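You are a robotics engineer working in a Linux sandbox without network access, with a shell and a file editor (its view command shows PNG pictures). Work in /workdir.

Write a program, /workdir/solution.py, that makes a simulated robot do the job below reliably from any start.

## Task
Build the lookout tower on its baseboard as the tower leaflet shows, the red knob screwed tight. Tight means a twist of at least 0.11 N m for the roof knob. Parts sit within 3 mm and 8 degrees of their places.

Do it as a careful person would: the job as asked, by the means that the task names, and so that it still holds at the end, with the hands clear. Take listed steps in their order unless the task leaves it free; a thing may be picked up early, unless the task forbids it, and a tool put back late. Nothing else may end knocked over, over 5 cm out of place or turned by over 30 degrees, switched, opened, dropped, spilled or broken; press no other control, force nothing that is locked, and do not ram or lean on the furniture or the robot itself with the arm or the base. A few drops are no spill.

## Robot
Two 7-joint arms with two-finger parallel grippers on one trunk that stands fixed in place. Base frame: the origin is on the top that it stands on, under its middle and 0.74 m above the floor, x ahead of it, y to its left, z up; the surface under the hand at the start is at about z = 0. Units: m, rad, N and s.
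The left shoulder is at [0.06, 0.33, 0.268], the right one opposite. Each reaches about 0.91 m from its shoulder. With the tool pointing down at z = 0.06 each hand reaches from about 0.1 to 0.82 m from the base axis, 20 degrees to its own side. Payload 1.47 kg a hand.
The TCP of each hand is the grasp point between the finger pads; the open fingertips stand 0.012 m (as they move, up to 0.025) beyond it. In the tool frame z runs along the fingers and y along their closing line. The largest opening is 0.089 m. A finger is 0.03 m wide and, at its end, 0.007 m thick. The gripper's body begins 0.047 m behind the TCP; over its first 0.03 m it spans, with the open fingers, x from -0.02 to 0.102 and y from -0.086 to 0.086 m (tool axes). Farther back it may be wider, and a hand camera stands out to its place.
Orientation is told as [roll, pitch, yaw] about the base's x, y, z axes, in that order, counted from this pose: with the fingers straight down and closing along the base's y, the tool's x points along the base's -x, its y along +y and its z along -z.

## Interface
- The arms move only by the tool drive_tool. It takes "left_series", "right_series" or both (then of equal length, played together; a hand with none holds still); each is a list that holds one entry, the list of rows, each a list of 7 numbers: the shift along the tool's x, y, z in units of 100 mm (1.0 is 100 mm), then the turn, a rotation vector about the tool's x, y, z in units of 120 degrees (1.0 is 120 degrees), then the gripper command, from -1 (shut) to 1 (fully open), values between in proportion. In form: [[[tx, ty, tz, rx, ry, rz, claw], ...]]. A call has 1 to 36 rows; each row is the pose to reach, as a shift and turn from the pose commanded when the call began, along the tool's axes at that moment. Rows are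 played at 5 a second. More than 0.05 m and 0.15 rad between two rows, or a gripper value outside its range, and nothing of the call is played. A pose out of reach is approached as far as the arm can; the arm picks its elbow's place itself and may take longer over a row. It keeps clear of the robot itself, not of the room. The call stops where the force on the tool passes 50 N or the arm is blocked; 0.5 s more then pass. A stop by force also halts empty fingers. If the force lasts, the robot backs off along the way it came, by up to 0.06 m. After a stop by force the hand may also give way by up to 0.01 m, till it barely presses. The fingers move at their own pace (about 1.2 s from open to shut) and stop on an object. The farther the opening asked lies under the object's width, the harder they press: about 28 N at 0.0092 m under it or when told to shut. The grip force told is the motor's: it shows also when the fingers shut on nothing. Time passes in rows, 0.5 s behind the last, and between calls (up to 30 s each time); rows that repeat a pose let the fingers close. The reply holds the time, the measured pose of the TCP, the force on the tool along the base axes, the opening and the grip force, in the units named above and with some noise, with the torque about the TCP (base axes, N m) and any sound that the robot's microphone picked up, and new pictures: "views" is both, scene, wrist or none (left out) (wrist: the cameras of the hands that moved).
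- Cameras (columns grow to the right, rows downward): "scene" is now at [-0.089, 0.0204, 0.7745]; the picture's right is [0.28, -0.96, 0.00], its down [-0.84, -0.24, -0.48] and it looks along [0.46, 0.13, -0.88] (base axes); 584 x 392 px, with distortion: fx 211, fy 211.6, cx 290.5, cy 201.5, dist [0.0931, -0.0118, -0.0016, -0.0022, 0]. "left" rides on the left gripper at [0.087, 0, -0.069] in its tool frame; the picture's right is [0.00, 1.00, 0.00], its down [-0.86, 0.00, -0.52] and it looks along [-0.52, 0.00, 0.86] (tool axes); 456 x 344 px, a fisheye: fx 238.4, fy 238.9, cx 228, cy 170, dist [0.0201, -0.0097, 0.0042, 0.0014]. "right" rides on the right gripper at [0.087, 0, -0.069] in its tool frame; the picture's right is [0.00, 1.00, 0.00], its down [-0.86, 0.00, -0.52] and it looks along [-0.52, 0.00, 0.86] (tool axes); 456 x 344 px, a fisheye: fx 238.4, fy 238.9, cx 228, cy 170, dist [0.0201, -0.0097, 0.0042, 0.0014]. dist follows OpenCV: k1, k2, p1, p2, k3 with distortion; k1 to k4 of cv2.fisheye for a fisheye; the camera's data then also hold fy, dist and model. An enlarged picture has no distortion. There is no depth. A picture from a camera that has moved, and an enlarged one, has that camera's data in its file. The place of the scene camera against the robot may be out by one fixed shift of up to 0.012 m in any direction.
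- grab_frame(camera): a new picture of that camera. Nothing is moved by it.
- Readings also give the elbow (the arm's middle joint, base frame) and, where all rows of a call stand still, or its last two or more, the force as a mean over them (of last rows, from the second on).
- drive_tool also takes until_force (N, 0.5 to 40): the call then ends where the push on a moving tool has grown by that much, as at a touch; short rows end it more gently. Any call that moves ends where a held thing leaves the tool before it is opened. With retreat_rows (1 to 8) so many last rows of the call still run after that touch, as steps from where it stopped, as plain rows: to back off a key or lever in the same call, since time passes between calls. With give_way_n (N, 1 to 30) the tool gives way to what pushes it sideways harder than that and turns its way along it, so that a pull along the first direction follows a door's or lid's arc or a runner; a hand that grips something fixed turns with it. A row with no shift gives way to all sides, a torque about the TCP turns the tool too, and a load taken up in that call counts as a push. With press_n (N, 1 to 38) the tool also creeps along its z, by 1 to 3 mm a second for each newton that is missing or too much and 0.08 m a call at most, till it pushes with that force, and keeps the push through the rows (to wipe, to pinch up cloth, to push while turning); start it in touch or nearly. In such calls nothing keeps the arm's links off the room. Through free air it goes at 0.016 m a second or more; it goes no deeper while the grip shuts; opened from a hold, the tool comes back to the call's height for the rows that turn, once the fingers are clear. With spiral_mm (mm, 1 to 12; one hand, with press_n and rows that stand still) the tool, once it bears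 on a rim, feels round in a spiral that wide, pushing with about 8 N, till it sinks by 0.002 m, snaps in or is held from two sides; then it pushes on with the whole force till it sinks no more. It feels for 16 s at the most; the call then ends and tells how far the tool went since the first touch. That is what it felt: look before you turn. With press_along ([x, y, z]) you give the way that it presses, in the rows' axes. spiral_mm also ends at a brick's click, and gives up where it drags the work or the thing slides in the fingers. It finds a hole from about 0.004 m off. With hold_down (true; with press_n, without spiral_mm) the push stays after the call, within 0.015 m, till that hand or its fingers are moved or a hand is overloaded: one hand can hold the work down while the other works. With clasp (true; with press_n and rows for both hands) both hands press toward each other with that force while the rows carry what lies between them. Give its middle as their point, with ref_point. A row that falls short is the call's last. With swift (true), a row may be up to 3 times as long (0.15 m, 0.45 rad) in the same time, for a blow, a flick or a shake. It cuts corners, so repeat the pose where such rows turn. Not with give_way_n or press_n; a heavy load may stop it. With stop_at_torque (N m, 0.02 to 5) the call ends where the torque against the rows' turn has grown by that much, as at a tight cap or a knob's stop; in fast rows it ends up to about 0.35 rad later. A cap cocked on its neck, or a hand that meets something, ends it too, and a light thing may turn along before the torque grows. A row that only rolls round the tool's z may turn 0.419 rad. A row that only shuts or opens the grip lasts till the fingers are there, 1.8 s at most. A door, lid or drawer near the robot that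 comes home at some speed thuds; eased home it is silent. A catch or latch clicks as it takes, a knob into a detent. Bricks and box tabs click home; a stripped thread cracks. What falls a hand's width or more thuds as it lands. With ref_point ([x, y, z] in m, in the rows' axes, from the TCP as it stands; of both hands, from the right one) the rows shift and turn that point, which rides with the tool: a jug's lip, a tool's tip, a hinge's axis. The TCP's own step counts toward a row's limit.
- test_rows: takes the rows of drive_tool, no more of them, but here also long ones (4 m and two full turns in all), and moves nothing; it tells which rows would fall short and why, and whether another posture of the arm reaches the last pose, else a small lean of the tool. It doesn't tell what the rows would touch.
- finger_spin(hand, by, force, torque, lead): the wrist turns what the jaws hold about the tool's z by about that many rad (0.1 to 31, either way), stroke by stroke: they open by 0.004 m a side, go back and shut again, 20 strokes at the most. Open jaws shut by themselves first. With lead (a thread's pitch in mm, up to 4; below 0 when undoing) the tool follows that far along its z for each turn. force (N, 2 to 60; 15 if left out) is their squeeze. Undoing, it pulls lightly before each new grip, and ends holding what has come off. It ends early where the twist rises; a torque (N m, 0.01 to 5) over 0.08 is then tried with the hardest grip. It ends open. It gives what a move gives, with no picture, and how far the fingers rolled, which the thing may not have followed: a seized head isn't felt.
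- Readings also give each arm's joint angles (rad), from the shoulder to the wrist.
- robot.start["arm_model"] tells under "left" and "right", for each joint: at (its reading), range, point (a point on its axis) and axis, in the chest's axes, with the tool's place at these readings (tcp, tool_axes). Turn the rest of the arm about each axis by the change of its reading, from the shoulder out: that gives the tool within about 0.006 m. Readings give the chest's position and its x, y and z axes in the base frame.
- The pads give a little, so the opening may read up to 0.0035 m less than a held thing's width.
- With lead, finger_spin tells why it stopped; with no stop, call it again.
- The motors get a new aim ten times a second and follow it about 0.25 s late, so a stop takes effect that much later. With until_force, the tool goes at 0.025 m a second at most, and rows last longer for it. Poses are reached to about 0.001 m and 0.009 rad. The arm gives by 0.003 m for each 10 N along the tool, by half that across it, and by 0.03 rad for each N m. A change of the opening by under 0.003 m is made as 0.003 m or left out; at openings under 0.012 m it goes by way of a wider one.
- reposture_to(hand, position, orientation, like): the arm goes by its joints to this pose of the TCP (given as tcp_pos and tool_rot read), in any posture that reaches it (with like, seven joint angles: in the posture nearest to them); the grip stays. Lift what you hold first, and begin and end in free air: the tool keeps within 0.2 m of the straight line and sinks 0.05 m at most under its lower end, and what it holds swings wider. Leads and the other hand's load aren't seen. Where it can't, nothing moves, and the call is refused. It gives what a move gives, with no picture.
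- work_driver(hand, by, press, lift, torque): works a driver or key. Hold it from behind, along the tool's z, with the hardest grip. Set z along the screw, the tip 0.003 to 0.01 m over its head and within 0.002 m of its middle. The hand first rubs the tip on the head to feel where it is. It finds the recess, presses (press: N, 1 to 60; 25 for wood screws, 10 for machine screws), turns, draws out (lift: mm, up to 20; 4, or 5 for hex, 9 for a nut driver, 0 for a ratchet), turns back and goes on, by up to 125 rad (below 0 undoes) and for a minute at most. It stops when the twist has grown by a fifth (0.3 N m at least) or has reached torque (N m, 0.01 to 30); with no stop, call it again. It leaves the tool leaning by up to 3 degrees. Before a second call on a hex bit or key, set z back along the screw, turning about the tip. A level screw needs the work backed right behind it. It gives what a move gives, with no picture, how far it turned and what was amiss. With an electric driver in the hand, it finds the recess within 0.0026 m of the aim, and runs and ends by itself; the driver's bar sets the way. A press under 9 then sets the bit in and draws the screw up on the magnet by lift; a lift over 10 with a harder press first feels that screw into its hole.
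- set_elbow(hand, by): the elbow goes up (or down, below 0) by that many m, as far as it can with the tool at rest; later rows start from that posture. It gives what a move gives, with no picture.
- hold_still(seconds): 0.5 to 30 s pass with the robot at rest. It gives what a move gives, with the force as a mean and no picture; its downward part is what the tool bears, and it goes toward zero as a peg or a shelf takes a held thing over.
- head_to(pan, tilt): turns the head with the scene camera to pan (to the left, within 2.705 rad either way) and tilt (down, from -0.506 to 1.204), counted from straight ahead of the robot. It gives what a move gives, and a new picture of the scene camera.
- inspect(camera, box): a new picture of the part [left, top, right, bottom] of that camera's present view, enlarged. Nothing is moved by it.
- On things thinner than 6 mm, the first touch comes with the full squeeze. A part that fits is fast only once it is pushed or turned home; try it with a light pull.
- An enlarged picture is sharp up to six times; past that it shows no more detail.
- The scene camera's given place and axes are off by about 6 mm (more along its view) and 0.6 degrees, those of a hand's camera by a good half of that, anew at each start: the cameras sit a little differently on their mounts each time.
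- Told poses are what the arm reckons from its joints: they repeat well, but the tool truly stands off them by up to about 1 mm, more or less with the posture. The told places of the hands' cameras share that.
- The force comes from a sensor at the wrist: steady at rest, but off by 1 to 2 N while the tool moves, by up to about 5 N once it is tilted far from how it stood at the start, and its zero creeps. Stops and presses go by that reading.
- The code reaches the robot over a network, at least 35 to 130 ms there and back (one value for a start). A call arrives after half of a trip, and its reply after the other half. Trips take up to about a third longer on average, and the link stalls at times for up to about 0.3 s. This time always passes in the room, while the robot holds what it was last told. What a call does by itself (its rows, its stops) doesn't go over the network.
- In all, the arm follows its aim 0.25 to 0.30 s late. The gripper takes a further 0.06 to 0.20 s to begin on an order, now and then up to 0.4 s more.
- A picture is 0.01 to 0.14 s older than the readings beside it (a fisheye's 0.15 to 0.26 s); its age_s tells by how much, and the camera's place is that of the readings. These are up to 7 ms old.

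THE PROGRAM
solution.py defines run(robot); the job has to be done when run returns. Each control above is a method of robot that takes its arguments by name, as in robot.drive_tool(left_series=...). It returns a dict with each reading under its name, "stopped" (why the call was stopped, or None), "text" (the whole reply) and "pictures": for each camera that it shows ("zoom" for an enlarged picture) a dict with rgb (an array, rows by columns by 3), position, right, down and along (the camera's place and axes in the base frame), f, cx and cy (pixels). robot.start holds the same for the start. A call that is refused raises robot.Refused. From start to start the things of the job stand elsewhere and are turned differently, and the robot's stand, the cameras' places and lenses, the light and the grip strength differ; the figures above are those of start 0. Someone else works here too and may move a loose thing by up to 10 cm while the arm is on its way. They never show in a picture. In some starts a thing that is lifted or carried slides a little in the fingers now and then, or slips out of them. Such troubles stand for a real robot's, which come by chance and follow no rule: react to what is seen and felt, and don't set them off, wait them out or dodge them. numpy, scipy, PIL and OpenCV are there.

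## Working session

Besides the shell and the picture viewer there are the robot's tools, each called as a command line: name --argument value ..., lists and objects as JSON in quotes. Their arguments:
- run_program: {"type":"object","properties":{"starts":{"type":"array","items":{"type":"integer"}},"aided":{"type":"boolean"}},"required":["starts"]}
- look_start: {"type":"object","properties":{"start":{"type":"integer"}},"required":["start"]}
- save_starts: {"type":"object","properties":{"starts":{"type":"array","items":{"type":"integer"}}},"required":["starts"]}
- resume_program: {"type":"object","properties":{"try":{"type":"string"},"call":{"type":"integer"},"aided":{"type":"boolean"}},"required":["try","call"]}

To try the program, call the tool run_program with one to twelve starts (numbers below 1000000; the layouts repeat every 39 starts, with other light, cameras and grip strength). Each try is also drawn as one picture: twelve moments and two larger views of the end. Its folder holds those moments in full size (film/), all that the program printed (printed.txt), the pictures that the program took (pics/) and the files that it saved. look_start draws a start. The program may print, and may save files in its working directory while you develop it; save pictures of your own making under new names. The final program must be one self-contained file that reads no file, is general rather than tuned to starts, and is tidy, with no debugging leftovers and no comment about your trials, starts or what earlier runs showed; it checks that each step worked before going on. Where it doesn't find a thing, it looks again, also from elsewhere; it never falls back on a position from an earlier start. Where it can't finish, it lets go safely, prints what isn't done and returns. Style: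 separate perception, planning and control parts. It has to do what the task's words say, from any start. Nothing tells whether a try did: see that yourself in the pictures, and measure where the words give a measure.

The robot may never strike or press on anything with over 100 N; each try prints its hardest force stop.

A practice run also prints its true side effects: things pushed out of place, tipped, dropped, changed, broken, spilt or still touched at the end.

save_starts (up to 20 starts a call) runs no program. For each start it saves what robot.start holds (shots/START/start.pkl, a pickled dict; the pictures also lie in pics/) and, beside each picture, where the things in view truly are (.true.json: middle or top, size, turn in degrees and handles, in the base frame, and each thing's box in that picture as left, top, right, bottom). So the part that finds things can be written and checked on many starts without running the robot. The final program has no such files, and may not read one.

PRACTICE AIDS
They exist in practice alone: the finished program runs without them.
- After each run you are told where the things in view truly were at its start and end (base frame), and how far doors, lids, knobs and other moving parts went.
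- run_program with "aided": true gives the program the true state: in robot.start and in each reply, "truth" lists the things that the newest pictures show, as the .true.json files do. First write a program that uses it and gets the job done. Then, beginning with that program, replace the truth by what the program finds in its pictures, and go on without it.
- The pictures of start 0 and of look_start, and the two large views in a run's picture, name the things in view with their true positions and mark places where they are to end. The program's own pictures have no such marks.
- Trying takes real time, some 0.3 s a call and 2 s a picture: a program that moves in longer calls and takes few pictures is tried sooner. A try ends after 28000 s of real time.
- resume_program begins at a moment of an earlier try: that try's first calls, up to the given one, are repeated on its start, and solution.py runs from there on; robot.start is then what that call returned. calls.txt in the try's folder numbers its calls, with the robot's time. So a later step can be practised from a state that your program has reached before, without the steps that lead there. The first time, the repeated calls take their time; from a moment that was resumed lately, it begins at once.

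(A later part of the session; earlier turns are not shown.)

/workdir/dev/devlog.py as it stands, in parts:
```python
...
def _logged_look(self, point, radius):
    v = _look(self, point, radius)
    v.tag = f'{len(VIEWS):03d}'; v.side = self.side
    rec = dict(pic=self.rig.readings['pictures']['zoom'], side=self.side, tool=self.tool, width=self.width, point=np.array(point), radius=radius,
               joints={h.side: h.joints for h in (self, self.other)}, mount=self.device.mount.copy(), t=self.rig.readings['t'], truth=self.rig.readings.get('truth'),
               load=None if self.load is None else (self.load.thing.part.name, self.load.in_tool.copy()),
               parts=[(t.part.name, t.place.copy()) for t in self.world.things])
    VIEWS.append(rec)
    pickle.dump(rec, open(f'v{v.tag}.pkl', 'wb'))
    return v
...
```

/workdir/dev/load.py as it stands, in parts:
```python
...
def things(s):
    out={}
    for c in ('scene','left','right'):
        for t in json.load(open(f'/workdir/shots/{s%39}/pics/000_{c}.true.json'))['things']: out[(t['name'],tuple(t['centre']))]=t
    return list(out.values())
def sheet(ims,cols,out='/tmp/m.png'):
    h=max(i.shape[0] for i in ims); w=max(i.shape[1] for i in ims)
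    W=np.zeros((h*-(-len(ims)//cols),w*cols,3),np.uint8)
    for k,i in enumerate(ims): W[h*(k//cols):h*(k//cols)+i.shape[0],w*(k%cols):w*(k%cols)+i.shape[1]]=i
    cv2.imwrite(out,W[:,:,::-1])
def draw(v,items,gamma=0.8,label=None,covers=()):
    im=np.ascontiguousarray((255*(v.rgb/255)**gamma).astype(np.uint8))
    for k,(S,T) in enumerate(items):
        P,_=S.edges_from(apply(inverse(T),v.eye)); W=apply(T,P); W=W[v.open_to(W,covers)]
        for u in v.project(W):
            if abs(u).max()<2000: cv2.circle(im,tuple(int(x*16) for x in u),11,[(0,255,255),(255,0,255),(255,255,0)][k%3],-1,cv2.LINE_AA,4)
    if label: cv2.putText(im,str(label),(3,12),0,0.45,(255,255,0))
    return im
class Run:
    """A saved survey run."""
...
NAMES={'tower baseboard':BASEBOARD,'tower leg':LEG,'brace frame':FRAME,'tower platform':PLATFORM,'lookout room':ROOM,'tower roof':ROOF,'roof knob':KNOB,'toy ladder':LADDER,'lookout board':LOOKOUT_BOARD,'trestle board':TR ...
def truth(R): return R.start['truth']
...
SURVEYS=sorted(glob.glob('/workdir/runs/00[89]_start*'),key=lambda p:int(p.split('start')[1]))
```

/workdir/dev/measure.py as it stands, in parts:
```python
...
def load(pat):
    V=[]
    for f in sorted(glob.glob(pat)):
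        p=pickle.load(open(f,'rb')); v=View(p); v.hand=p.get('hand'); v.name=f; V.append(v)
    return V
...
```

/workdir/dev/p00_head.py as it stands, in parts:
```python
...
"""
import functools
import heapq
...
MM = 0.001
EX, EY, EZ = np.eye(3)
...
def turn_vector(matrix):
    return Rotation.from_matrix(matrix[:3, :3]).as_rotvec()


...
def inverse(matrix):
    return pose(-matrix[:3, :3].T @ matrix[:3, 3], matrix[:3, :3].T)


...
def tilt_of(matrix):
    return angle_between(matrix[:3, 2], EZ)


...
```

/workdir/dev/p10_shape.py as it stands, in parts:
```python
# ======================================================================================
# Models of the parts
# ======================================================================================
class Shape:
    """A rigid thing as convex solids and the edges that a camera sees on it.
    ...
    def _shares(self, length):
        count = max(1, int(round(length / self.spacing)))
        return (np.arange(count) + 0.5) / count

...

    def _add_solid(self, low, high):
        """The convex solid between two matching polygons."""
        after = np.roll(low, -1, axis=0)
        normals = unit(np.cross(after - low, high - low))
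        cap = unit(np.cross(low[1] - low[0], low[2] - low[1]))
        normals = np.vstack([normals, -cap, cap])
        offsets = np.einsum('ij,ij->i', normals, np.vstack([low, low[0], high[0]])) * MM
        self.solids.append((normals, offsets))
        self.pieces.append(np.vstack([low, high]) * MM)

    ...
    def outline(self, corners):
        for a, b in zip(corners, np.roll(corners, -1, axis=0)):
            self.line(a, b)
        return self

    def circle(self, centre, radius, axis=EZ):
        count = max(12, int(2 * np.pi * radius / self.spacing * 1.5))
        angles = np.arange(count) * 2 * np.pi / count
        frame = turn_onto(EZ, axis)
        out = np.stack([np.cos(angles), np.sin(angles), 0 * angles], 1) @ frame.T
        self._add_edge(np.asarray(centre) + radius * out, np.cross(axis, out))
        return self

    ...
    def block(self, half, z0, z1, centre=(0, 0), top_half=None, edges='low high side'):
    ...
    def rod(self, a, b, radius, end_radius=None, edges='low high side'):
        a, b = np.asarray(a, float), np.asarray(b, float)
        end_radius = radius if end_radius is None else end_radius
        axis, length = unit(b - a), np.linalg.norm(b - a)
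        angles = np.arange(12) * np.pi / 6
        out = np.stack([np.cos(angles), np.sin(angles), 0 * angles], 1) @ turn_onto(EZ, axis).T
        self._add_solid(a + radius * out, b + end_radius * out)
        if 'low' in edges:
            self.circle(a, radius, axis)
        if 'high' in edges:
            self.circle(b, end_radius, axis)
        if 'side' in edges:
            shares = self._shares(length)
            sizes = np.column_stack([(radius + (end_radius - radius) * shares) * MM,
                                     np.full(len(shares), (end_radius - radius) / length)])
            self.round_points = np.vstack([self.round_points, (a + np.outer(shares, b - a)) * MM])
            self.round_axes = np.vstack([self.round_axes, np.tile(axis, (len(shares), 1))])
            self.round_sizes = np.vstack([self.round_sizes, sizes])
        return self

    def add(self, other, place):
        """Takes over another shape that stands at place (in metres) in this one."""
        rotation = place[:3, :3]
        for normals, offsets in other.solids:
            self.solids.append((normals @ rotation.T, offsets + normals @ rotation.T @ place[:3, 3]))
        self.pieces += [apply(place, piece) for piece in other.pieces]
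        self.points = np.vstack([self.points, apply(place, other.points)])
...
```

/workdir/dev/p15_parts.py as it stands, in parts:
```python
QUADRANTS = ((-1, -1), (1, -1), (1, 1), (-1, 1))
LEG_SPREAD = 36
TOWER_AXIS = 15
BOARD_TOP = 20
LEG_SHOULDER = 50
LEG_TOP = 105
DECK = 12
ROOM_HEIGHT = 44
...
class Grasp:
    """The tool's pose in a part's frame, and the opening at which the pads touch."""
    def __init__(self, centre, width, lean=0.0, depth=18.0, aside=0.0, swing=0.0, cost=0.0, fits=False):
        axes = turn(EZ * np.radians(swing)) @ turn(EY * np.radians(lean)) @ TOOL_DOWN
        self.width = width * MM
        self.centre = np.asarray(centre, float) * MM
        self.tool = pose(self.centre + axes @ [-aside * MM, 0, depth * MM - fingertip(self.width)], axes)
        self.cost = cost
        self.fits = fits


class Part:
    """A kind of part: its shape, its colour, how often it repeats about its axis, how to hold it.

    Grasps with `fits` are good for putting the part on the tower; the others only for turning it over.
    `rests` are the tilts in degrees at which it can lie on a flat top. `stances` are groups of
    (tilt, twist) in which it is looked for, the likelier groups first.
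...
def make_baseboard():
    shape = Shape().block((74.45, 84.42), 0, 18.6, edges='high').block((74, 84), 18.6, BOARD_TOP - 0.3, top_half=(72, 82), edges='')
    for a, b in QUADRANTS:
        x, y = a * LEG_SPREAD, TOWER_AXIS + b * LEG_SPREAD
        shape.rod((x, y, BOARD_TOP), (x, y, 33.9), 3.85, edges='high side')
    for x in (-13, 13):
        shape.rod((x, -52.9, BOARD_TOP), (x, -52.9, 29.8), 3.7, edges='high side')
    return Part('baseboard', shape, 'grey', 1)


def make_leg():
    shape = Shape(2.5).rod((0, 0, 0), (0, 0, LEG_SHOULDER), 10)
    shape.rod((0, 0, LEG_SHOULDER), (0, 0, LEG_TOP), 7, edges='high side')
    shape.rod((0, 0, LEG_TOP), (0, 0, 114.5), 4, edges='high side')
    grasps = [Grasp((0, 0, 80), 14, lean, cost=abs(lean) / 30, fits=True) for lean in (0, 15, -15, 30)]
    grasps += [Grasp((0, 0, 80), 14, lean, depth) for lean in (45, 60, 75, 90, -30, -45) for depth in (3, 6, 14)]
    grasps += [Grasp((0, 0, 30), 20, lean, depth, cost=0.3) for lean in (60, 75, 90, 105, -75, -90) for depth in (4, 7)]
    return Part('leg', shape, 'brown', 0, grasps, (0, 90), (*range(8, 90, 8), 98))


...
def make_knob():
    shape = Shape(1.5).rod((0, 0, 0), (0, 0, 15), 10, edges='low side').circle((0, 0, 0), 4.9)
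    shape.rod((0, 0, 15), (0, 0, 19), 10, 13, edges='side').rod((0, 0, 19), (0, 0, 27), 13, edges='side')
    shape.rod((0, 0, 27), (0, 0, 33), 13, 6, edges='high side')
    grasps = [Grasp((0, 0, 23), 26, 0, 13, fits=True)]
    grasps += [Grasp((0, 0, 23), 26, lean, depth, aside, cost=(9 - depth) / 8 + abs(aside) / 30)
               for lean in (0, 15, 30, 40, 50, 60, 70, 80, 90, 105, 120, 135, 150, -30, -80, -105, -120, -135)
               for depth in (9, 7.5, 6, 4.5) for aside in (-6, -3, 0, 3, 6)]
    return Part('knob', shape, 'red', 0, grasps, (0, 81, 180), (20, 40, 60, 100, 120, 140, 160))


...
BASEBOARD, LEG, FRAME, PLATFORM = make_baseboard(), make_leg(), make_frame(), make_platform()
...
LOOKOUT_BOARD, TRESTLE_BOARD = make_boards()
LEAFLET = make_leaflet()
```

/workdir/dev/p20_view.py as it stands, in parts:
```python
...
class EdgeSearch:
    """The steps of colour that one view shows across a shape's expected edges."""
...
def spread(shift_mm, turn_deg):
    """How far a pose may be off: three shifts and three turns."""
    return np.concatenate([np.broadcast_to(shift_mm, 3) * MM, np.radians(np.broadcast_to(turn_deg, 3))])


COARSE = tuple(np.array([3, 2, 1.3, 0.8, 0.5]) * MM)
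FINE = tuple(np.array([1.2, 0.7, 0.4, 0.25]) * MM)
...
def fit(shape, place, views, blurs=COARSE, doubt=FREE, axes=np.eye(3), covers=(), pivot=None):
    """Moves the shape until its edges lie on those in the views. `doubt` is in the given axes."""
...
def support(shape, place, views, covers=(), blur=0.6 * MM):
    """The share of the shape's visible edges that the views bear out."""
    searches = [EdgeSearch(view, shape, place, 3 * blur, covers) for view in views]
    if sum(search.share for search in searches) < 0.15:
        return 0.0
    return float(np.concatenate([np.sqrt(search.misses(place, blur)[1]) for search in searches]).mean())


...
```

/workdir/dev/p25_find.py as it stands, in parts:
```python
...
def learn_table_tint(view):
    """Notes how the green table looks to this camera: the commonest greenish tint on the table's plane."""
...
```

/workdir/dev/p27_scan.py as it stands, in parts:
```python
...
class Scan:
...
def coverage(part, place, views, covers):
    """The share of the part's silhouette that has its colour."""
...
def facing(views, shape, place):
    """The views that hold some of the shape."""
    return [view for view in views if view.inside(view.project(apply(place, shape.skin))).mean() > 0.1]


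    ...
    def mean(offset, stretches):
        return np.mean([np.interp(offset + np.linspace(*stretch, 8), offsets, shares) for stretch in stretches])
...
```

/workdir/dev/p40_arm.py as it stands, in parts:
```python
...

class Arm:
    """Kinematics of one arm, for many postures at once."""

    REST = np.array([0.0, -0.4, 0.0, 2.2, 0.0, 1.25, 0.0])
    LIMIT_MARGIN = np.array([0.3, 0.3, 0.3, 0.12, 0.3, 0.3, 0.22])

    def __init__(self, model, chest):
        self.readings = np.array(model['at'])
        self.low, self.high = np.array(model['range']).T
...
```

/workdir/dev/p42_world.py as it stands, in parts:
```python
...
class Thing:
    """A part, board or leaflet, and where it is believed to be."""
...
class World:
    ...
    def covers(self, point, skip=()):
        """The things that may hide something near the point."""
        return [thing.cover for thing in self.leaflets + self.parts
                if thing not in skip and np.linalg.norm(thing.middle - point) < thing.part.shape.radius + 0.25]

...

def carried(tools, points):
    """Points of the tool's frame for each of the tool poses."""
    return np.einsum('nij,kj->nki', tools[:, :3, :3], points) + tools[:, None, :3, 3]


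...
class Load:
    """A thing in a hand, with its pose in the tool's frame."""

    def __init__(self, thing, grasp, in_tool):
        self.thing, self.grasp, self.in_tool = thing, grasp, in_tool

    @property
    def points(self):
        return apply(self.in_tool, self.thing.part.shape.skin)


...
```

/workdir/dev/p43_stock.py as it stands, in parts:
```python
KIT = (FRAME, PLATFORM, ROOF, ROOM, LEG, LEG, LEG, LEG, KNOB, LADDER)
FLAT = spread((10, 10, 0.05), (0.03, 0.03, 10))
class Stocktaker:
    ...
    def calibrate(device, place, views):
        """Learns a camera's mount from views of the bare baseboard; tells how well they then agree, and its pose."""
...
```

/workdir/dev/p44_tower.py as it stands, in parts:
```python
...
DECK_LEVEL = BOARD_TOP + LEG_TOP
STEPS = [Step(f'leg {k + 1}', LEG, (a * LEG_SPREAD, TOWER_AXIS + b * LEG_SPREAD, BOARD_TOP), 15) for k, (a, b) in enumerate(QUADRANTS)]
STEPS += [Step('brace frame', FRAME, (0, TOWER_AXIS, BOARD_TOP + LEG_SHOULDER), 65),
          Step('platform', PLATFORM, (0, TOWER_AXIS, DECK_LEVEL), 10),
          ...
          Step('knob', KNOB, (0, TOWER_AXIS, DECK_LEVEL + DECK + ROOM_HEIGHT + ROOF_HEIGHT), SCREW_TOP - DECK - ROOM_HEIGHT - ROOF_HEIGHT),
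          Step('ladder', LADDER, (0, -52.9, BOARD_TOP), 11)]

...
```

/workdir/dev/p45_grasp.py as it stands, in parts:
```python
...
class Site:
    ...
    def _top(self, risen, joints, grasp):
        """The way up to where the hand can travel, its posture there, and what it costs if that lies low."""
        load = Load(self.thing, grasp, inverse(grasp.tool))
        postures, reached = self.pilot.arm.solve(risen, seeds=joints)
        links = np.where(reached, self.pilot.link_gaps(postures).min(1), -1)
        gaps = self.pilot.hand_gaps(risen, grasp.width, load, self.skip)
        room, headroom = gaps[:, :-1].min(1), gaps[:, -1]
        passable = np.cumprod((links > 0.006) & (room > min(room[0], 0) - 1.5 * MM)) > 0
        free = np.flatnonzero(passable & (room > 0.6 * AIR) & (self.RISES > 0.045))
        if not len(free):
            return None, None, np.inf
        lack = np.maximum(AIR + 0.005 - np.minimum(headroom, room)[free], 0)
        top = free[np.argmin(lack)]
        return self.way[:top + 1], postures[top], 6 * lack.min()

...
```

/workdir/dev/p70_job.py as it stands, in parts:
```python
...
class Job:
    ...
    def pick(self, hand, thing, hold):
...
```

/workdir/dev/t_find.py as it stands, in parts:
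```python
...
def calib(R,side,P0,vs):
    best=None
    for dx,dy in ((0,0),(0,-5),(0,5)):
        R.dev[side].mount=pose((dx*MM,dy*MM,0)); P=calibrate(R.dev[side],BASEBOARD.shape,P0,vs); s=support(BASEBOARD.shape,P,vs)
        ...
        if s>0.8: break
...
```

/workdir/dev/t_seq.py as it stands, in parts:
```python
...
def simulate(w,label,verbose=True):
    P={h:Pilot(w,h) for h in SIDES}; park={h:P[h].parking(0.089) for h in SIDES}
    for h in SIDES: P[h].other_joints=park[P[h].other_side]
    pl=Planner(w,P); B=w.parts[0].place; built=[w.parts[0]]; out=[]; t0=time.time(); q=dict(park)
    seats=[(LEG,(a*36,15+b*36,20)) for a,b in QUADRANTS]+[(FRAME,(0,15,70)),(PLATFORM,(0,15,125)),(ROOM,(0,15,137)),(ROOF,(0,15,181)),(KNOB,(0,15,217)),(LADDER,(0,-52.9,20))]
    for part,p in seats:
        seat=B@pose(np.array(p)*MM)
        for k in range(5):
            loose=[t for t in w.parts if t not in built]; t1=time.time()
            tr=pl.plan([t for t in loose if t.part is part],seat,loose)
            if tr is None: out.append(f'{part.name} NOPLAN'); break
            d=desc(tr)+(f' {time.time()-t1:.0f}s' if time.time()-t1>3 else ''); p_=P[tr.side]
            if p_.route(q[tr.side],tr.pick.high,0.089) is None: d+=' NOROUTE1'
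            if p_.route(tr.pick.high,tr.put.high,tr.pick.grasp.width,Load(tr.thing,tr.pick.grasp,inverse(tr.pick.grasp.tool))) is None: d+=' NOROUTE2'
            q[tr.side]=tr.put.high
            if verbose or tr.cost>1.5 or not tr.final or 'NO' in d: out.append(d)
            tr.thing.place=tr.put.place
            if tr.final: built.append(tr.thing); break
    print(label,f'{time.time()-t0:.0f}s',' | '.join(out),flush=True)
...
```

```bash
cd /workdir/runs/010_start38; grep -E '^    \.(104|459|239|238) ' log.txt | cut -c200-900; sed -n '58,64p;506,510p' calls.txt | cut -c1-300; cd /workdir/dev; python3 - <<'E'
exec(open('/workdir/dev/load.py').read())
c=pickle.load(open('calib.pkl','rb'))
R=Run(SURVEYS[0]); r=R.recs[0]; L=(inverse(r['tool'])@R.views[0].told)[:3,:3]
A=np.array([np.r_[L@m[:3,3]*1000,np.degrees(L@turn_vector(m))] for P,m,t in c.values()])
print(A.mean(0).round(2),A.std(0).round(2))
for path in SURVEYS:
    s=int(path.split('start')[1]); print(s,[(t['name'][-6:],t['centre'][2],t['size']) for t in things(s) if t['name'] in('tower baseboard',)],end=' ')
print([(t['name'],t['size']) for t in truth(R) if t['name'] in NAMES])
E
```

```text
2.443, -4.712] / stopped in row 13 (left hand): the force on the tool changed by as much as was asked; the commanded pose now lies on the row's line, as far along as the tool got
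 [2.618, -4.887] / stopped in row 6 (left hand): the force on the tool changed by as much as was asked; the commanded pose now lies on the row's line, as far along as the tool got
5, 0.1, -0.2] T=[-0.08, -0.19, 0.1] w=0.0136 left joints allow a turn about the tool's z of: [1.222, -4.887] / stopped in row 3 (left hand): it sank and bears again, or is held from two sides; the commanded pose is now the measured one
5.934, -1.047] / stopped in row 3 (left hand): the force on the tool changed by as much as was asked; the commanded pose now lies on the row's line, as far along as the tool got
58 95.2 s inspect
59 126.6 s drive_tool
60 130.1 s reposture_to
61 131.2 s hold_still
62 131.3 s inspect
63 137.9 s drive_tool
64 139.0 s hold_still
506 867.7 s hold_still
507 868.6 s drive_tool
508 870.7 s drive_tool
509 912.0 s finger_spin
510 913.3 s drive_tool
[ 0.05 -0.41 -2.   -0.01  0.24 -0.03] [2.83 2.16 3.58 0.21 0.18 0.26]
0 [('eboard', 0.018, [0.15, 0.17, 0.035])] 1 [('eboard', 0.018, [0.15, 0.17, 0.035])] 9 [('eboard', 0.018, [0.15, 0.17, 0.035])] 10 [('eboard', 0.018, [0.15, 0.17, 0.035])] 11 [('eboard', 0.018, [0.15, 0.17, 0.035])] 12 [('eboard', 0.018, [0.15, 0.17, 0.035])] 13 [('eboard', 0.018, [0.15, 0.17, 0.035])] 14 [('eboard', 0.018, [0.15, 0.17, 0.035])] 16 [('eboard', 0.018, [0.15, 0.17, 0.035])] 17 [('eboard', 0.018, [0.15, 0.17, 0.035])] 21 [('eboard', 0.018, [0.15, 0.17, 0.035])] 29 [('eboard', 0.018, [0.15, 0.17, 0.035])] 30 [('eboard', 0.018, [0.15, 0.17, 0.035])] 34 [('eboard', 0.018, [0.15, 0.17, 0.035])] [('tower baseboard', [0.15, 0.17, 0.035]), ('tower leg', [0.02, 0.02, 0.115]), ('tower leg', [0.02, 0.02, 0.115]), ('tower leg', [0.02, 0.02, 0.115]), ('tower leg', [0.02, 0.02, 0.115]), ('brace frame', [0.098, 0.098, 0.01]), ('tower platform', [0.11, 0.11, 0.104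]), ('lookout room', [0.056, 0.056, 0.044]), ('tower roof', [0.084, 0.084, 0.036]), ('toy ladder', [0.05, 0.018, 0.135]), ('roof knob', [0.026, 0.026, 0.033]), ('lookout board', [0.26, 0.28, 0.009]), ('trestle board', [0.26, 0.28, 0.017])]
```

```bash
cd /workdir/dev; cat > /tmp/d2.py <<'E'
exec(open('/workdir/dev/load.py').read())
cache=pickle.load(open('/workdir/dev/calib.pkl','rb'))
def model(ez,pz,sz,hx=74.45,hy=84.42):
    shape = Shape().block((hx, hy), 0, ez, edges='high').block((74, 84), ez, 21.2, top_half=(72, 82), edges='')
    for a, b in QUADRANTS:
        x, y = a * LEG_SPREAD, TOWER_AXIS + b * LEG_SPREAD
        shape.rod((x, y, 21.5), (x, y, pz), 3.85, edges='high side')
    for x in (-13, 13): shape.rod((x, -52.9, 21.5), (x, -52.9, sz), 3.7, edges='high side')
    return shape
PARTS={p.name:p for p in (BASEBOARD,*KIT)}
runs=[(int(p.split('start')[1]),Run(p),pickle.load(open(p+'/world.pkl','rb'))) for p in SURVEYS[:10]]
for par in [(18.6,33.9,29.8),(19.6,34.9,30.8),(20.4,35.3,31.4),(20.4,35.3,31.4,74.7,84.7)]:
    S=model(*par); M=[]; sup=[]; Z={}
    for s,R,d in runs:
        for side,o in (('left',0),('right',9)):
            P,R.dev[side].mount,R.dev[side].table_tint=cache[s,side]; vs=R.views[o:o+5]
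            P=calibrate(R.dev[side],S,P,vs,COARSE[1:]+FINE[2:]); sup.append(support(S,P,vs,blur=0.3*MM))
            L=(inverse(R.recs[0]['tool'])@R.views[0].told)[:3,:3]; m=R.dev[side].mount
            M.append(np.r_[L@m[:3,3]*1000,np.degrees(L@turn_vector(m)),P[2,3]*1000])
        for n,P in d['parts'][1:]:
            if tilt_of(P)<0.01 and abs(P[2,3]-0.009)<1e-3:
                vs=facing(R.views[5:9]+R.views[14:18],PARTS[n].shape,P)
                Q=fit(PARTS[n].shape,P,vs,COARSE[1:]+FINE[2:],spread(5,0.1)); Z.setdefault(n,[]).append((Q[2,3]-0.009)*1000)
    print(par,np.mean(M,0).round(2),round(np.mean(sup),3),{n[:5]:(round(np.median(z),1),round(np.std(z),1)) for n,z in Z.items()})
E
python3 /tmp/d2.py | sed 's/np.float64//g'
```

```text
(18.6, 33.9, 29.8) [ 0.94 -0.03 -2.17  0.01  0.22 -0.03 -0.15] 0.881 {'platf': ((-1.2), (0.6)), 'roof': ((-1.1), (0.6)), 'looko': ((-1.1), (0.4)), 'leg': ((-1.6), (0.7)), 'ladde': ((-1.9), (0.6))}
(19.6, 34.9, 30.8) [ 0.92 -0.06 -3.04  0.    0.22 -0.04 -0.27] 0.881 {'platf': ((-0.3), (0.5)), 'roof': ((-0.3), (0.5)), 'looko': ((-0.2), (0.4)), 'leg': ((-0.7), (0.7)), 'ladde': ((-1.1), (0.6))}
(20.4, 35.3, 31.4) [ 1.1  -0.07 -3.62  0.    0.19 -0.04 -0.34] 0.88 {'platf': ((0.4), (0.5)), 'roof': ((0.4), (0.5)), 'looko': ((0.5), (0.4)), 'leg': ((-0.0), (0.7)), 'ladde': ((-0.4), (0.7))}
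(20.4, 35.3, 31.4, 74.7, 84.7) [ 1.71 -0.04 -4.21  0.01  0.13 -0.04 -0.3 ] 0.872 {'platf': ((0.6), (0.6)), 'roof': ((0.7), (0.6)), 'looko': ((0.8), (0.4)), 'leg': ((0.2), (0.8)), 'ladde': ((-0.1), (0.8))}
```

```bash
cd /workdir/dev; cat > m_knob.py <<'E'
def run(robot):
    side='left'
    def show(r): print(r['t'], r[side+'_tcp_pos'], r[side+'_tool_rot'], r[side+'_wrist_force'], r[side+'_ft_torque'], r[side+'_width'], r['stopped'], [l for l in r['text'].split('\n') if l and not l.split(':')[0].startswith(('t', 'left_', 'right_', 'chest', 'head'))])
    for k in range(3):
        r=robot.finger_spin(hand=side, by=14, lead=1.5, torque=0.14); show(r)
        t=robot.inspect(camera=side, box=[150,150,300,300]).get('truth')
        print([(x['name'],x['centre'],x['yaw']) for x in t or [] if x['name'] in ('roof knob','tower baseboard','tower platform','tower roof')])
E
cd ..; cp dev/m_knob.py solution.py
```

```text
(no output)
```

resume_program --try "010_start38" --call 508 --aided true

```text
start 38: the program ran to its end; ended at 1026 s after 6 calls; force stops 0; side effects: none; picture: runs/011_start38/film.png
truly, at the start (base frame, m): tower baseboard middle [0.317, 0.087, 0.018], turned -86.0 degrees; tower leg middle [0.188, 0.529, 0.067], turned -83.0 degrees; tower leg middle [0.195, 0.467, 0.067], turned -83.0 degrees; tower leg middle [0.202, 0.405, 0.067], turned -83.0 degrees; tower leg middle [0.21, 0.344, 0.067], turned -83.0 degrees; brace frame middle [0.332, 0.502, 0.022], turned -83.0 degrees; tower platform middle [0.261, -0.095, 0.061], turned 20.0 degrees; lookout room middle [0.428, -0.187, 0.031], turned 122.0 degrees; tower roof middle [0.426, -0.076, 0.027], turned 93.0 degrees; toy ladder middle [0.349, 0.339, 0.077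], turned 28.0 degrees; roof knob middle [0.223, -0.287, 0.021], turned 52.0 degrees; steamer leaflet middle [0.604, 0.335, 0.133], turned -90.0 degrees; tower leaflet middle [0.604, -0.125, 0.133], turned -90.0 degrees; lookout board middle [0.334, -0.192, 0.005], turned -95.0 degrees; trestle board middle [0.288, 0.447, 0.009], turned -83.0 degrees
truly, at the end (base frame, m): tower baseboard middle [0.317, 0.087, 0.018], turned -86.0 degrees; tower leg middle [0.293, 0.121, 0.079], turned 118.0 degrees; tower leg middle [0.298, 0.049, 0.079], turned -62.0 degrees; tower leg middle [0.37, 0.055, 0.079], turned 117.0 degrees; tower leg middle [0.365, 0.127, 0.079], turned -52.0 degrees; brace frame middle [0.332, 0.088, 0.074], turned -86.0 degrees; tower platform middle [0.332, 0.088, 0.178], turned -86.0 degrees; lookout room middle [0.331, 0.088, 0.16], turned 4.0 degrees; tower roof middle [0.331, 0.087, 0.2], turned 4.0 degrees; toy ladder middle [0.349, 0.339, 0.077], turned 28.0 degrees; roof knob middle [0.332, 0.088, 0.234], turned 106.0 degrees; long rough log middle [0.218, -0.62, 0.137], turned -91.0 degrees; long notched log middle [0.372, -0.599, 0.145], turned -91.0 degrees; short rough log middle [0.172, -0.6, 0.137], turned -92.0 degrees; longest rough log middle [0.305, -0.65, 0.137], turned -89.0 degrees; shortest rough log middle [0.125, -0.59, 0.137], turned -90.0 degrees
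truly, parts that move: mitre lock knob turns from 0 (shut) to 120 (open) degrees: 0 at the start, 0 to 0 on the way, 0 at the end; mitre gauge head turns from 0 (shut) to 60 (open) degrees: 0 at the start, 0 to 0 on the way, 0 at the end
913.6 [0.3302, 0.0904, 0.2616] [-0.01, 0.0, 0.202] [0.2, 0.8, -0.6] [-0.14, 0.02, 0.0] 0.0381 None ['fingers rolled: 13.998', 'strokes: 5']
[('tower baseboard', [0.317, 0.087, 0.018], -86.0), ('tower platform', [0.331, 0.088, 0.178], -87.0), ('tower roof', [0.332, 0.088, 0.2], 3.0), ('roof knob', [0.331, 0.088, 0.24], 45.0)]
967.3 [0.3294, 0.0906, 0.2624] [-0.017, -0.012, -1.237] [0.2, 0.9, -1.0] [-0.15, 0.03, 0.0] 0.0376 None ['fingers rolled: 13.998', 'strokes: 6']
[('tower baseboard', [0.317, 0.087, 0.018], -86.0), ('tower platform', [0.332, 0.088, 0.178], -86.0), ('tower roof', [0.331, 0.087, 0.2], 4.0), ('roof knob', [0.332, 0.088, 0.237], -19.0)]
1025.9 [0.3309, 0.0916, 0.265] [0.016, 0.012, 1.44] [-0.2, 1.0, -0.9] [-0.17, -0.02, 0.0] 0.0384 the twist at the wrist rose to the torque asked for ['fingers rolled: 10.612', 'strokes: 6', 'stopped: the twist at the wrist rose to the torque asked for']
[('tower baseboard', [0.317, 0.087, 0.018], -86.0), ('tower platform', [0.332, 0.088, 0.178], -86.0), ('tower roof', [0.331, 0.087, 0.2], 4.0), ('roof knob', [0.332, 0.088, 0.234], 106.0)]
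```

```bash
cd /workdir/dev; cat > m_knob.py <<'E'
import numpy as np
def run(robot):
    side='left'
    def show(r): print(r['t'], r[side+'_tcp_pos'], r[side+'_tool_rot'], r[side+'_wrist_force'], r[side+'_ft_torque'], r[side+'_width'], (r['stopped'] or '')[:60], [l for l in r['text'].split('\n') if l.startswith(('fingers','strokes','sound','heard','micro'))])
    def tr():
        t=robot.inspect(camera=side, box=[150,150,300,300]).get('truth')
        print([(x['name'][-5:],x['centre'],x['yaw']) for x in t or [] if x['name'] in ('roof knob','tower baseboard','tower platform')])
    o=0.038/0.089*2-1
    show(robot.drive_tool(left_series=[[[0,0,0.05,0,0,0,o],[0,0,0.11,0,0,0,o]]]))
    show(robot.drive_tool(left_series=[[[0,0,0,0,0,0,-1]]])); tr()
    for k in range(6):
        r=robot.drive_tool(left_series=[[[0,0,0,0,0,0.05/2.094,-1]]*3]); show(r)
    tr()
    show(robot.drive_tool(left_series=[[[0,0,0,0,0,0,o]]]))
    for T in (0.2,0.3):
        r=robot.finger_spin(hand=side, by=1.5, lead=1.5, torque=T); show(r); tr()
E
cd ..; cp dev/m_knob.py solution.py; tail -3 runs/011_start38/calls.txt
```

```text
512 967.4 s inspect
513 1025.9 s finger_spin
514 1026.0 s inspect
```

resume_program --try "011_start38" --call 514 --aided true

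```text
start 38: the program ran to its end; ended at 1065 s after 15 calls; force stops 0; side effects: none; picture: runs/012_start38/film.png
truly, at the start (base frame, m): tower baseboard middle [0.317, 0.087, 0.018], turned -86.0 degrees; tower leg middle [0.188, 0.529, 0.067], turned -83.0 degrees; tower leg middle [0.195, 0.467, 0.067], turned -83.0 degrees; tower leg middle [0.202, 0.405, 0.067], turned -83.0 degrees; tower leg middle [0.21, 0.344, 0.067], turned -83.0 degrees; brace frame middle [0.332, 0.502, 0.022], turned -83.0 degrees; tower platform middle [0.261, -0.095, 0.061], turned 20.0 degrees; lookout room middle [0.428, -0.187, 0.031], turned 122.0 degrees; tower roof middle [0.426, -0.076, 0.027], turned 93.0 degrees; toy ladder middle [0.349, 0.339, 0.077], turned 28.0 degrees; roof knob middle [0.223, -0.287, 0.021], turned 52.0 degrees; steamer leaflet middle [0.604, 0.335, 0.133], turned -90.0 degrees; tower leaflet middle [0.604, -0.125, 0.133], turned -90.0 degrees; lookout board middle [0.334, -0.192, 0.005], turned -95.0 degrees; trestle board middle [0.288, 0.447, 0.009], turned -83.0 degrees
truly, at the end (base frame, m): tower baseboard middle [0.315, 0.087, 0.018], turned -88.0 degrees; tower leg middle [0.292, 0.122, 0.079], turned 121.0 degrees; tower leg middle [0.295, 0.051, 0.079], turned -60.0 degrees; tower leg middle [0.367, 0.054, 0.079], turned 116.0 degrees; tower leg middle [0.364, 0.125, 0.079], turned -44.0 degrees; brace frame middle [0.33, 0.088, 0.074], turned -88.0 degrees; tower platform middle [0.33, 0.088, 0.178], turned -87.0 degrees; lookout room middle [0.329, 0.088, 0.16], turned 2.0 degrees; tower roof middle [0.329, 0.088, 0.2], turned 3.0 degrees; toy ladder middle [0.349, 0.339, 0.077], turned 28.0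 degrees; roof knob middle [0.33, 0.088, 0.234], turned 92.0 degrees; long rough log middle [0.218, -0.62, 0.137], turned -91.0 degrees; long notched log middle [0.372, -0.599, 0.145], turned -91.0 degrees; short rough log middle [0.172, -0.6, 0.137], turned -92.0 degrees; longest rough log middle [0.305, -0.65, 0.137], turned -89.0 degrees; shortest rough log middle [0.125, -0.59, 0.137], turned -90.0 degrees
1027.1 [0.3308, 0.0915, 0.2533] [0.018, 0.012, 1.442] [-0.2, 1.1, -0.6] [-0.18, -0.03, 0.0] 0.0384  []
1028.5 [0.3309, 0.0915, 0.2533] [0.016, 0.012, 1.442] [0.1, 1.1, -0.4] [-0.19, -0.05, 0.0] 0.0256  []
[('board', [0.317, 0.087, 0.018], -86.0), ('tform', [0.331, 0.088, 0.178], -86.0), (' knob', [0.331, 0.088, 0.235], 106.0)]
1029.9 [0.331, 0.0914, 0.2536] [0.014, 0.012, 1.387] [-0.4, 1.2, -0.2] [-0.19, -0.07, 0.02] 0.0256  []
1031.1 [0.331, 0.0914, 0.2538] [0.014, 0.012, 1.338] [-0.3, 1.2, -0.5] [-0.19, -0.05, 0.01] 0.0256  []
1032.4 [0.3311, 0.0915, 0.2541] [0.014, 0.012, 1.29] [-0.1, 1.3, -0.6] [-0.17, -0.02, 0.03] 0.0256  []
1033.6 [0.3313, 0.0916, 0.2543] [0.014, 0.012, 1.244] [0.5, 1.2, -0.3] [-0.15, 0.0, 0.09] 0.0256  []
1034.8 [0.3305, 0.0911, 0.2543] [0.012, 0.011, 1.197] [1.0, 1.2, -0.2] [-0.19, -0.05, 0.18] 0.0256  []
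1036.1 [0.3308, 0.091, 0.2543] [0.011, 0.012, 1.143] [0.5, 1.1, 1.6] [-0.17, -0.06, 0.21] 0.0256  []
[('board', [0.317, 0.087, 0.018], -86.0), ('tform', [0.33, 0.087, 0.179], -101.0), (' knob', [0.33, 0.088, 0.236], 91.0)]
1037.5 [0.3306, 0.092, 0.2535] [0.012, 0.012, 1.135] [-0.2, 1.2, -0.6] [-0.2, -0.03, 0.0] 0.0384  []
1050.4 [0.3308, 0.0917, 0.255] [0.002, 0.019, 0.695] [-0.1, 1.1, -1.0] [-0.17, 0.0, 0.0] 0.0381 the twist at the wrist rose to the torque asked for ['fingers rolled: 0.297', 'strokes: 2']
[('board', [0.316, 0.087, 0.018], -87.0), ('tform', [0.33, 0.087, 0.178], -87.0), (' knob', [0.33, 0.087, 0.234], 101.0)]
1064.7 [0.3312, 0.0906, 0.2568] [-0.012, 0.019, -0.04] [-0.1, 1.0, -1.0] [-0.16, -0.01, 0.0] 0.0381 the twist at the wrist rose to the torque asked for ['fingers rolled: 0.419', 'strokes: 2']
[('board', [0.315, 0.087, 0.018], -88.0), ('tform', [0.33, 0.088, 0.178], -87.0), (' knob', [0.33, 0.088, 0.234], 92.0)]
```

```bash
cd /workdir/dev; python3 - <<'E'
s=open('p15_parts.py').read()
s=s.replace("BOARD_TOP = 20\n","BOARD_TOP = 21.5\n").replace("LEG_TOP = 105\n","LEG_TOP = 104.5\nFRAME_LEVEL = 69\n")
s=s.replace("block((74.45, 84.42), 0, 18.6, edges='high').block((74, 84), 18.6, BOARD_TOP - 0.3","block((74.45, 84.42), 0, 20, edges='high').block((74, 84), 20, BOARD_TOP - 0.3")
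s=s.replace("(x, y, 33.9), 3.85","(x, y, 35.1), 3.85").replace("(x, -52.9, 29.8), 3.7","(x, -52.9, 31.1), 3.7")
open('p15_parts.py','w').write(s)
s=open('p44_tower.py').read()
s=s.replace("BOARD_TOP + LEG_SHOULDER), 65)","FRAME_LEVEL), 67.5)").replace("BOARD_TOP), 15)","BOARD_TOP), 14)").replace("BOARD_TOP), 11)","BOARD_TOP), 10)")
open('p44_tower.py','w').write(s)
E
cat >> load.py <<'E'
PARTS={p.name:p for p in (BASEBOARD,*KIT,LOOKOUT_BOARD,TRESTLE_BOARD,LEAFLET)}
def replay(R,k):
    """View k with the mount, tint and world of its moment."""
    r=R.recs[k]; v=R.views[k]; v.device.mount=r['mount']
    if r.get('tint') is not None: v.device.table_tint=r['tint']
    elif v.device.table_tint is None: learn_table_tint([x for x in R.views if x.side==v.side][0])
    ts=[Thing(PARTS[n],P) for n,P in r['parts']]
    R.world.leaflets=[t for t in ts if t.part is LEAFLET]; R.world.boards=[t for t in ts if t.part in (LOOKOUT_BOARD,TRESTLE_BOARD)]
    R.world.parts=[t for t in ts if t.part in (BASEBOARD,*KIT)]
    return r,v
E
sed -i "s/mount=self.device.mount.copy(),/mount=self.device.mount.copy(), tint=self.device.table_tint,/" devlog.py
cat > /tmp/d3.py <<'E'
exec(open('/workdir/dev/load.py').read())
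R=Run('/workdir/runs/010_start38'); ims=[]
for k in (18,19,21,33,34,35,37,50,51,52,54,59):
    r,v=replay(R,k); w=R.world
    if r['load']: th=Thing(PARTS[r['load'][0]],r['tool']@r['load'][1]); cov=[]
    else: th=min(w.parts,key=lambda t:np.linalg.norm(t.middle-r['point'])); cov=w.covers(th.middle,[th])
    P=fit(th.part.shape,th.place,[v],COARSE,FLAT,covers=cov)
    ims.append(draw(v,[(th.part.shape,P)],label=f'{k} s{support(th.part.shape,P,[v],cov):.2f} c{coverage(th.part,P,[v],cov):.2f} sh{EdgeSearch(v,th.part.shape,P,0.002,cov).share:.2f}',covers=cov))
print(ims[0].shape); sheet(ims,4)
E
python3 /tmp/d3.py
```

```text
(456, 456, 3)
```

View /tmp/m.png

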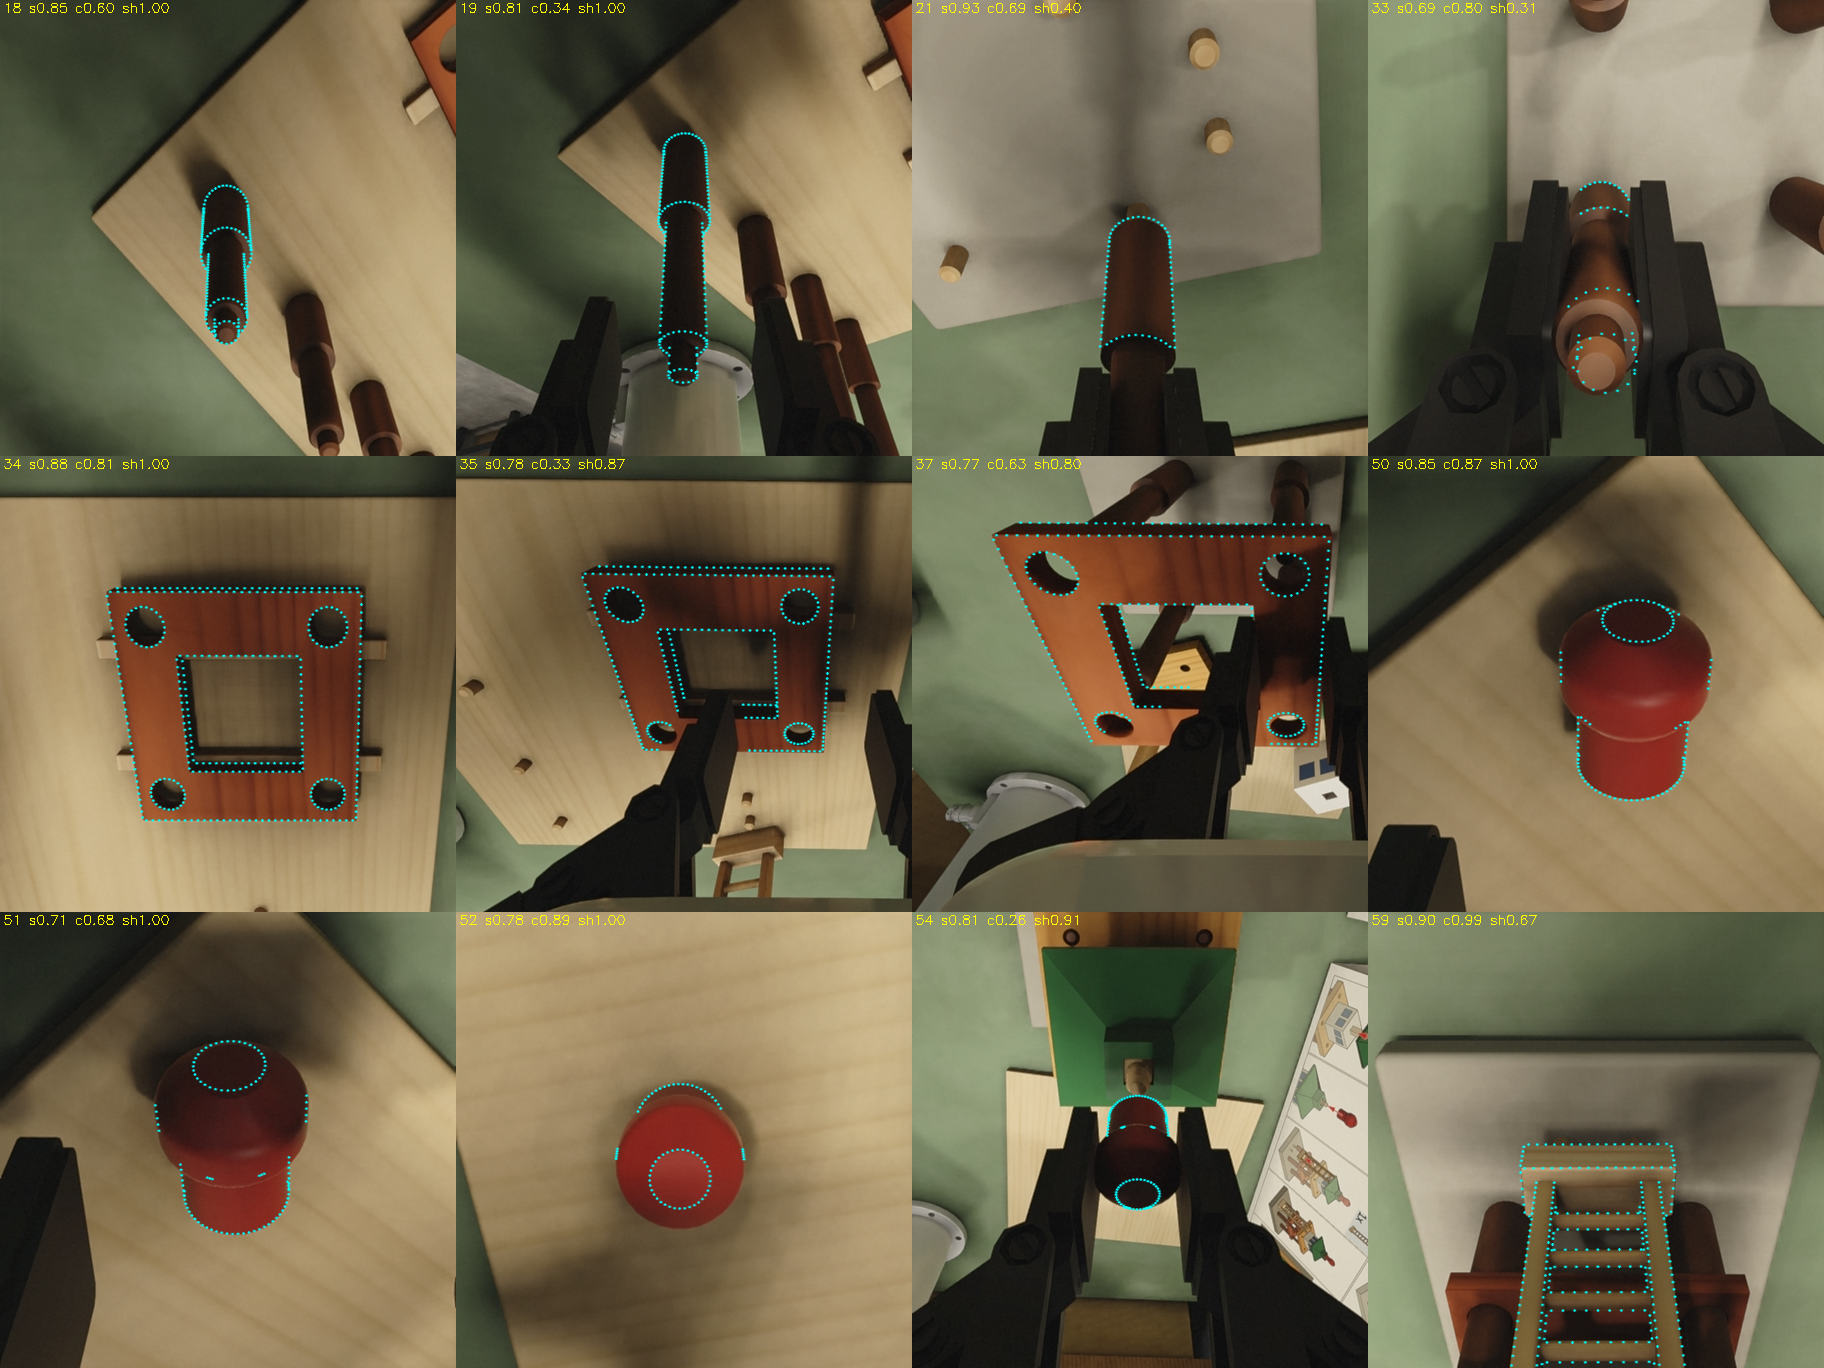

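```bash
cd /workdir/dev; python3 - <<'E'
import re,os
# ---- reorganise: models (arm, world, tower), perception (view, scan, stock), planning (pilot, grasp), control, job
arm=open('p40_arm.py').read(); hdr=arm[:arm.index('class Arm')]; arm='\n\n'+arm[arm.index('class Arm'):]
w=open('p42_world.py').read(); i=w.index('def carried('); world,pilot=w[:i].rstrip()+'\n',w[i:]
open('p16_arm.py','w').write(arm); open('p17_world.py','w').write(world)
open('p40_pilot.py','w').write('\n'+hdr.lstrip('\n').join(['\n',''])+pilot)
os.rename('p44_tower.py','p18_tower.py'); os.rename('p43_stock.py','p30_stock.py'); os.remove('p40_arm.py'); os.remove('p42_world.py')
s=open('p10_shape.py').read()
s=s.replace("# Models of the parts","# Models of the parts, the arms and the table")
s=s.replace('''            shares = self._shares(length)
            sizes = np.column_stack([(radius + (end_radius - radius) * shares) * MM,
                                     np.full(len(shares), (end_radius - radius) / length)])
            self.round_points = np.vstack([self.round_points, (a + np.outer(shares, b - a)) * MM])
            self.round_axes = np.vstack([self.round_axes, np.tile(axis, (len(shares), 1))])
            self.round_sizes = np.vstack([self.round_sizes, sizes])
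        return self
''','''            shares = self._shares(length)
            self._add_round(a + np.outer(shares, b - a), axis, radius + (end_radius - radius) * shares, (end_radius - radius) / length)
        return self

    def turned(self, profile):
        """A body turned about z from pairs of height and radius; its rounded bulges show only in outline."""
        slants = [np.arctan2(r1 - r0, z1 - z0) for (z0, r0), (z1, r1) in itertools.pairwise(profile)]
        for (z0, r0), (z1, r1) in itertools.pairwise(profile):
            self.rod((0, 0, z0), (0, 0, z1), r0, r1, edges='side')
        for (z, radius), below, above in zip(profile[1:], slants, slants[1:]):
            slopes = np.tan(np.arange(above, below, 0.05))
            self._add_round(np.tile(z * EZ, (len(slopes), 1)), EZ, radius, slopes)
        return self
''')
s=s.replace('''    def _add_solid(self, low, high):''','''    def _add_round(self, centres, axis, radii, slopes):
        sizes = np.column_stack([np.broadcast_to(values, len(centres)) for values in (radii * MM, slopes)])
        self.round_points = np.vstack([self.round_points, centres * MM])
        self.round_axes = np.vstack([self.round_axes, np.broadcast_to(axis, centres.shape)])
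        self.round_sizes = np.vstack([self.round_sizes, sizes])

    def _add_solid(self, low, high):''')
open('p10_shape.py','w').write(s)
s=open('p15_parts.py').read()
a=s.index("    shape = Shape(1.5).rod((0, 0, 0), (0, 0, 15)"); b=s.index("    grasps = [Grasp((0, 0, 23), 26, 0, 13")
s=s[:a]+'''    shape = Shape(1.5).turned(((0, 10), (15, 10), (19, 13), (27, 13), (33, 6)))
    shape.circle((0, 0, 0), 10).circle((0, 0, 0), 4.9).circle((0, 0, 33), 6)
'''+s[b:]
s=s.replace("grasps = [Grasp((0, 0, 80), 14, lean, cost=abs(lean) / 30, fits=True) for lean in (0, 15, -15, 30)]",
 "grasps = [Grasp((0, 0, 80), 14, lean, cost=cost, fits=True) for lean, cost in ((0, 0), (-15, 0.4), (15, 0.5), (-30, 1), (30, 1.4))]")
s=s.replace("for lean in (45, 60, 75, 90, -30, -45) for depth in (3, 6, 14)]","for lean in (45, 60, 75, 90, -45) for depth in (3, 6, 14)]")
s=s.replace('''        self.cost = cost
        self.fits = fits
''','''        self.cost = cost
        self.fits = fits

    def as_held(self, in_tool):
        """The same grasp with the part at that pose in the tool's frame."""
        grasp = copy.copy(self)
        grasp.tool = inverse(in_tool)
        return grasp
''')
open('p15_parts.py','w').write(s)
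s=open('p00_head.py').read().replace("import functools","import collections\nimport copy\nimport functools"); open('p00_head.py','w').write(s)
s=open('p40_pilot.py').read()
s=s.replace('''    """A thing in a hand, with its pose in the tool's frame."""

    def __init__(self, thing, grasp, in_tool):
        self.thing, self.grasp, self.in_tool = thing, grasp, in_tool
''','''    """A thing in a hand, and the grasp by which it is held."""

    def __init__(self, thing, grasp):
        self.thing, self.grasp = thing, grasp

    @property
    def in_tool(self):
        return inverse(self.grasp.tool)
''')
open('p40_pilot.py','w').write(s)
s=open('p45_grasp.py').read().replace("Load(self.thing, grasp, inverse(grasp.tool))","Load(self.thing, grasp)"); open('p45_grasp.py','w').write(s)
s=open('t_seq.py').read().replace("Load(tr.thing,tr.pick.grasp,inverse(tr.pick.grasp.tool))","Load(tr.thing,tr.pick.grasp)"); open('t_seq.py','w').write(s)
E
head -12 p40_pilot.py; ls p*.py
cat > /tmp/d3.py <<'E'
exec(open('/workdir/dev/load.py').read())
R=Run('/workdir/runs/010_start38'); ims=[]
for k in (50,51,52,55):
    r,v=replay(R,k); w=R.world
    if r['load']: th=Thing(PARTS[r['load'][0]],r['tool']@r['load'][1]); cov=[]
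    else: th=min(w.parts,key=lambda t:np.linalg.norm(t.middle-r['point'])); cov=w.covers(th.middle,[th])
    P=fit(th.part.shape,th.place,[v],COARSE,spread(3,2),covers=cov)
    ims.append(draw(v,[(th.part.shape,P)],label=f'{k} s{support(th.part.shape,P,[v],cov):.2f} c{coverage(th.part,P,[v],cov):.2f} sh{EdgeSearch(v,th.part.shape,P,0.002,cov).share:.2f}',covers=cov)[80:380,80:380])
print(ims[0].shape); sheet(ims,4)
E
python3 /tmp/d3.py
```

```text
# ======================================================================================
# Planning
# ======================================================================================

def carried(tools, points):
    """Points of the tool's frame for each of the tool poses."""
    return np.einsum('nij,kj->nki', tools[:, :3, :3], points) + tools[:, None, :3, 3]


def ball_gaps(centres, radii, other_centres, other_radii):
p00_head.py
p10_shape.py
p15_parts.py
p16_arm.py
p17_world.py
p18_tower.py
p20_view.py
p25_find.py
p27_scan.py
p30_stock.py
p40_pilot.py
p45_grasp.py
p60_hand.py
p70_job.py
(300, 300, 3)
```

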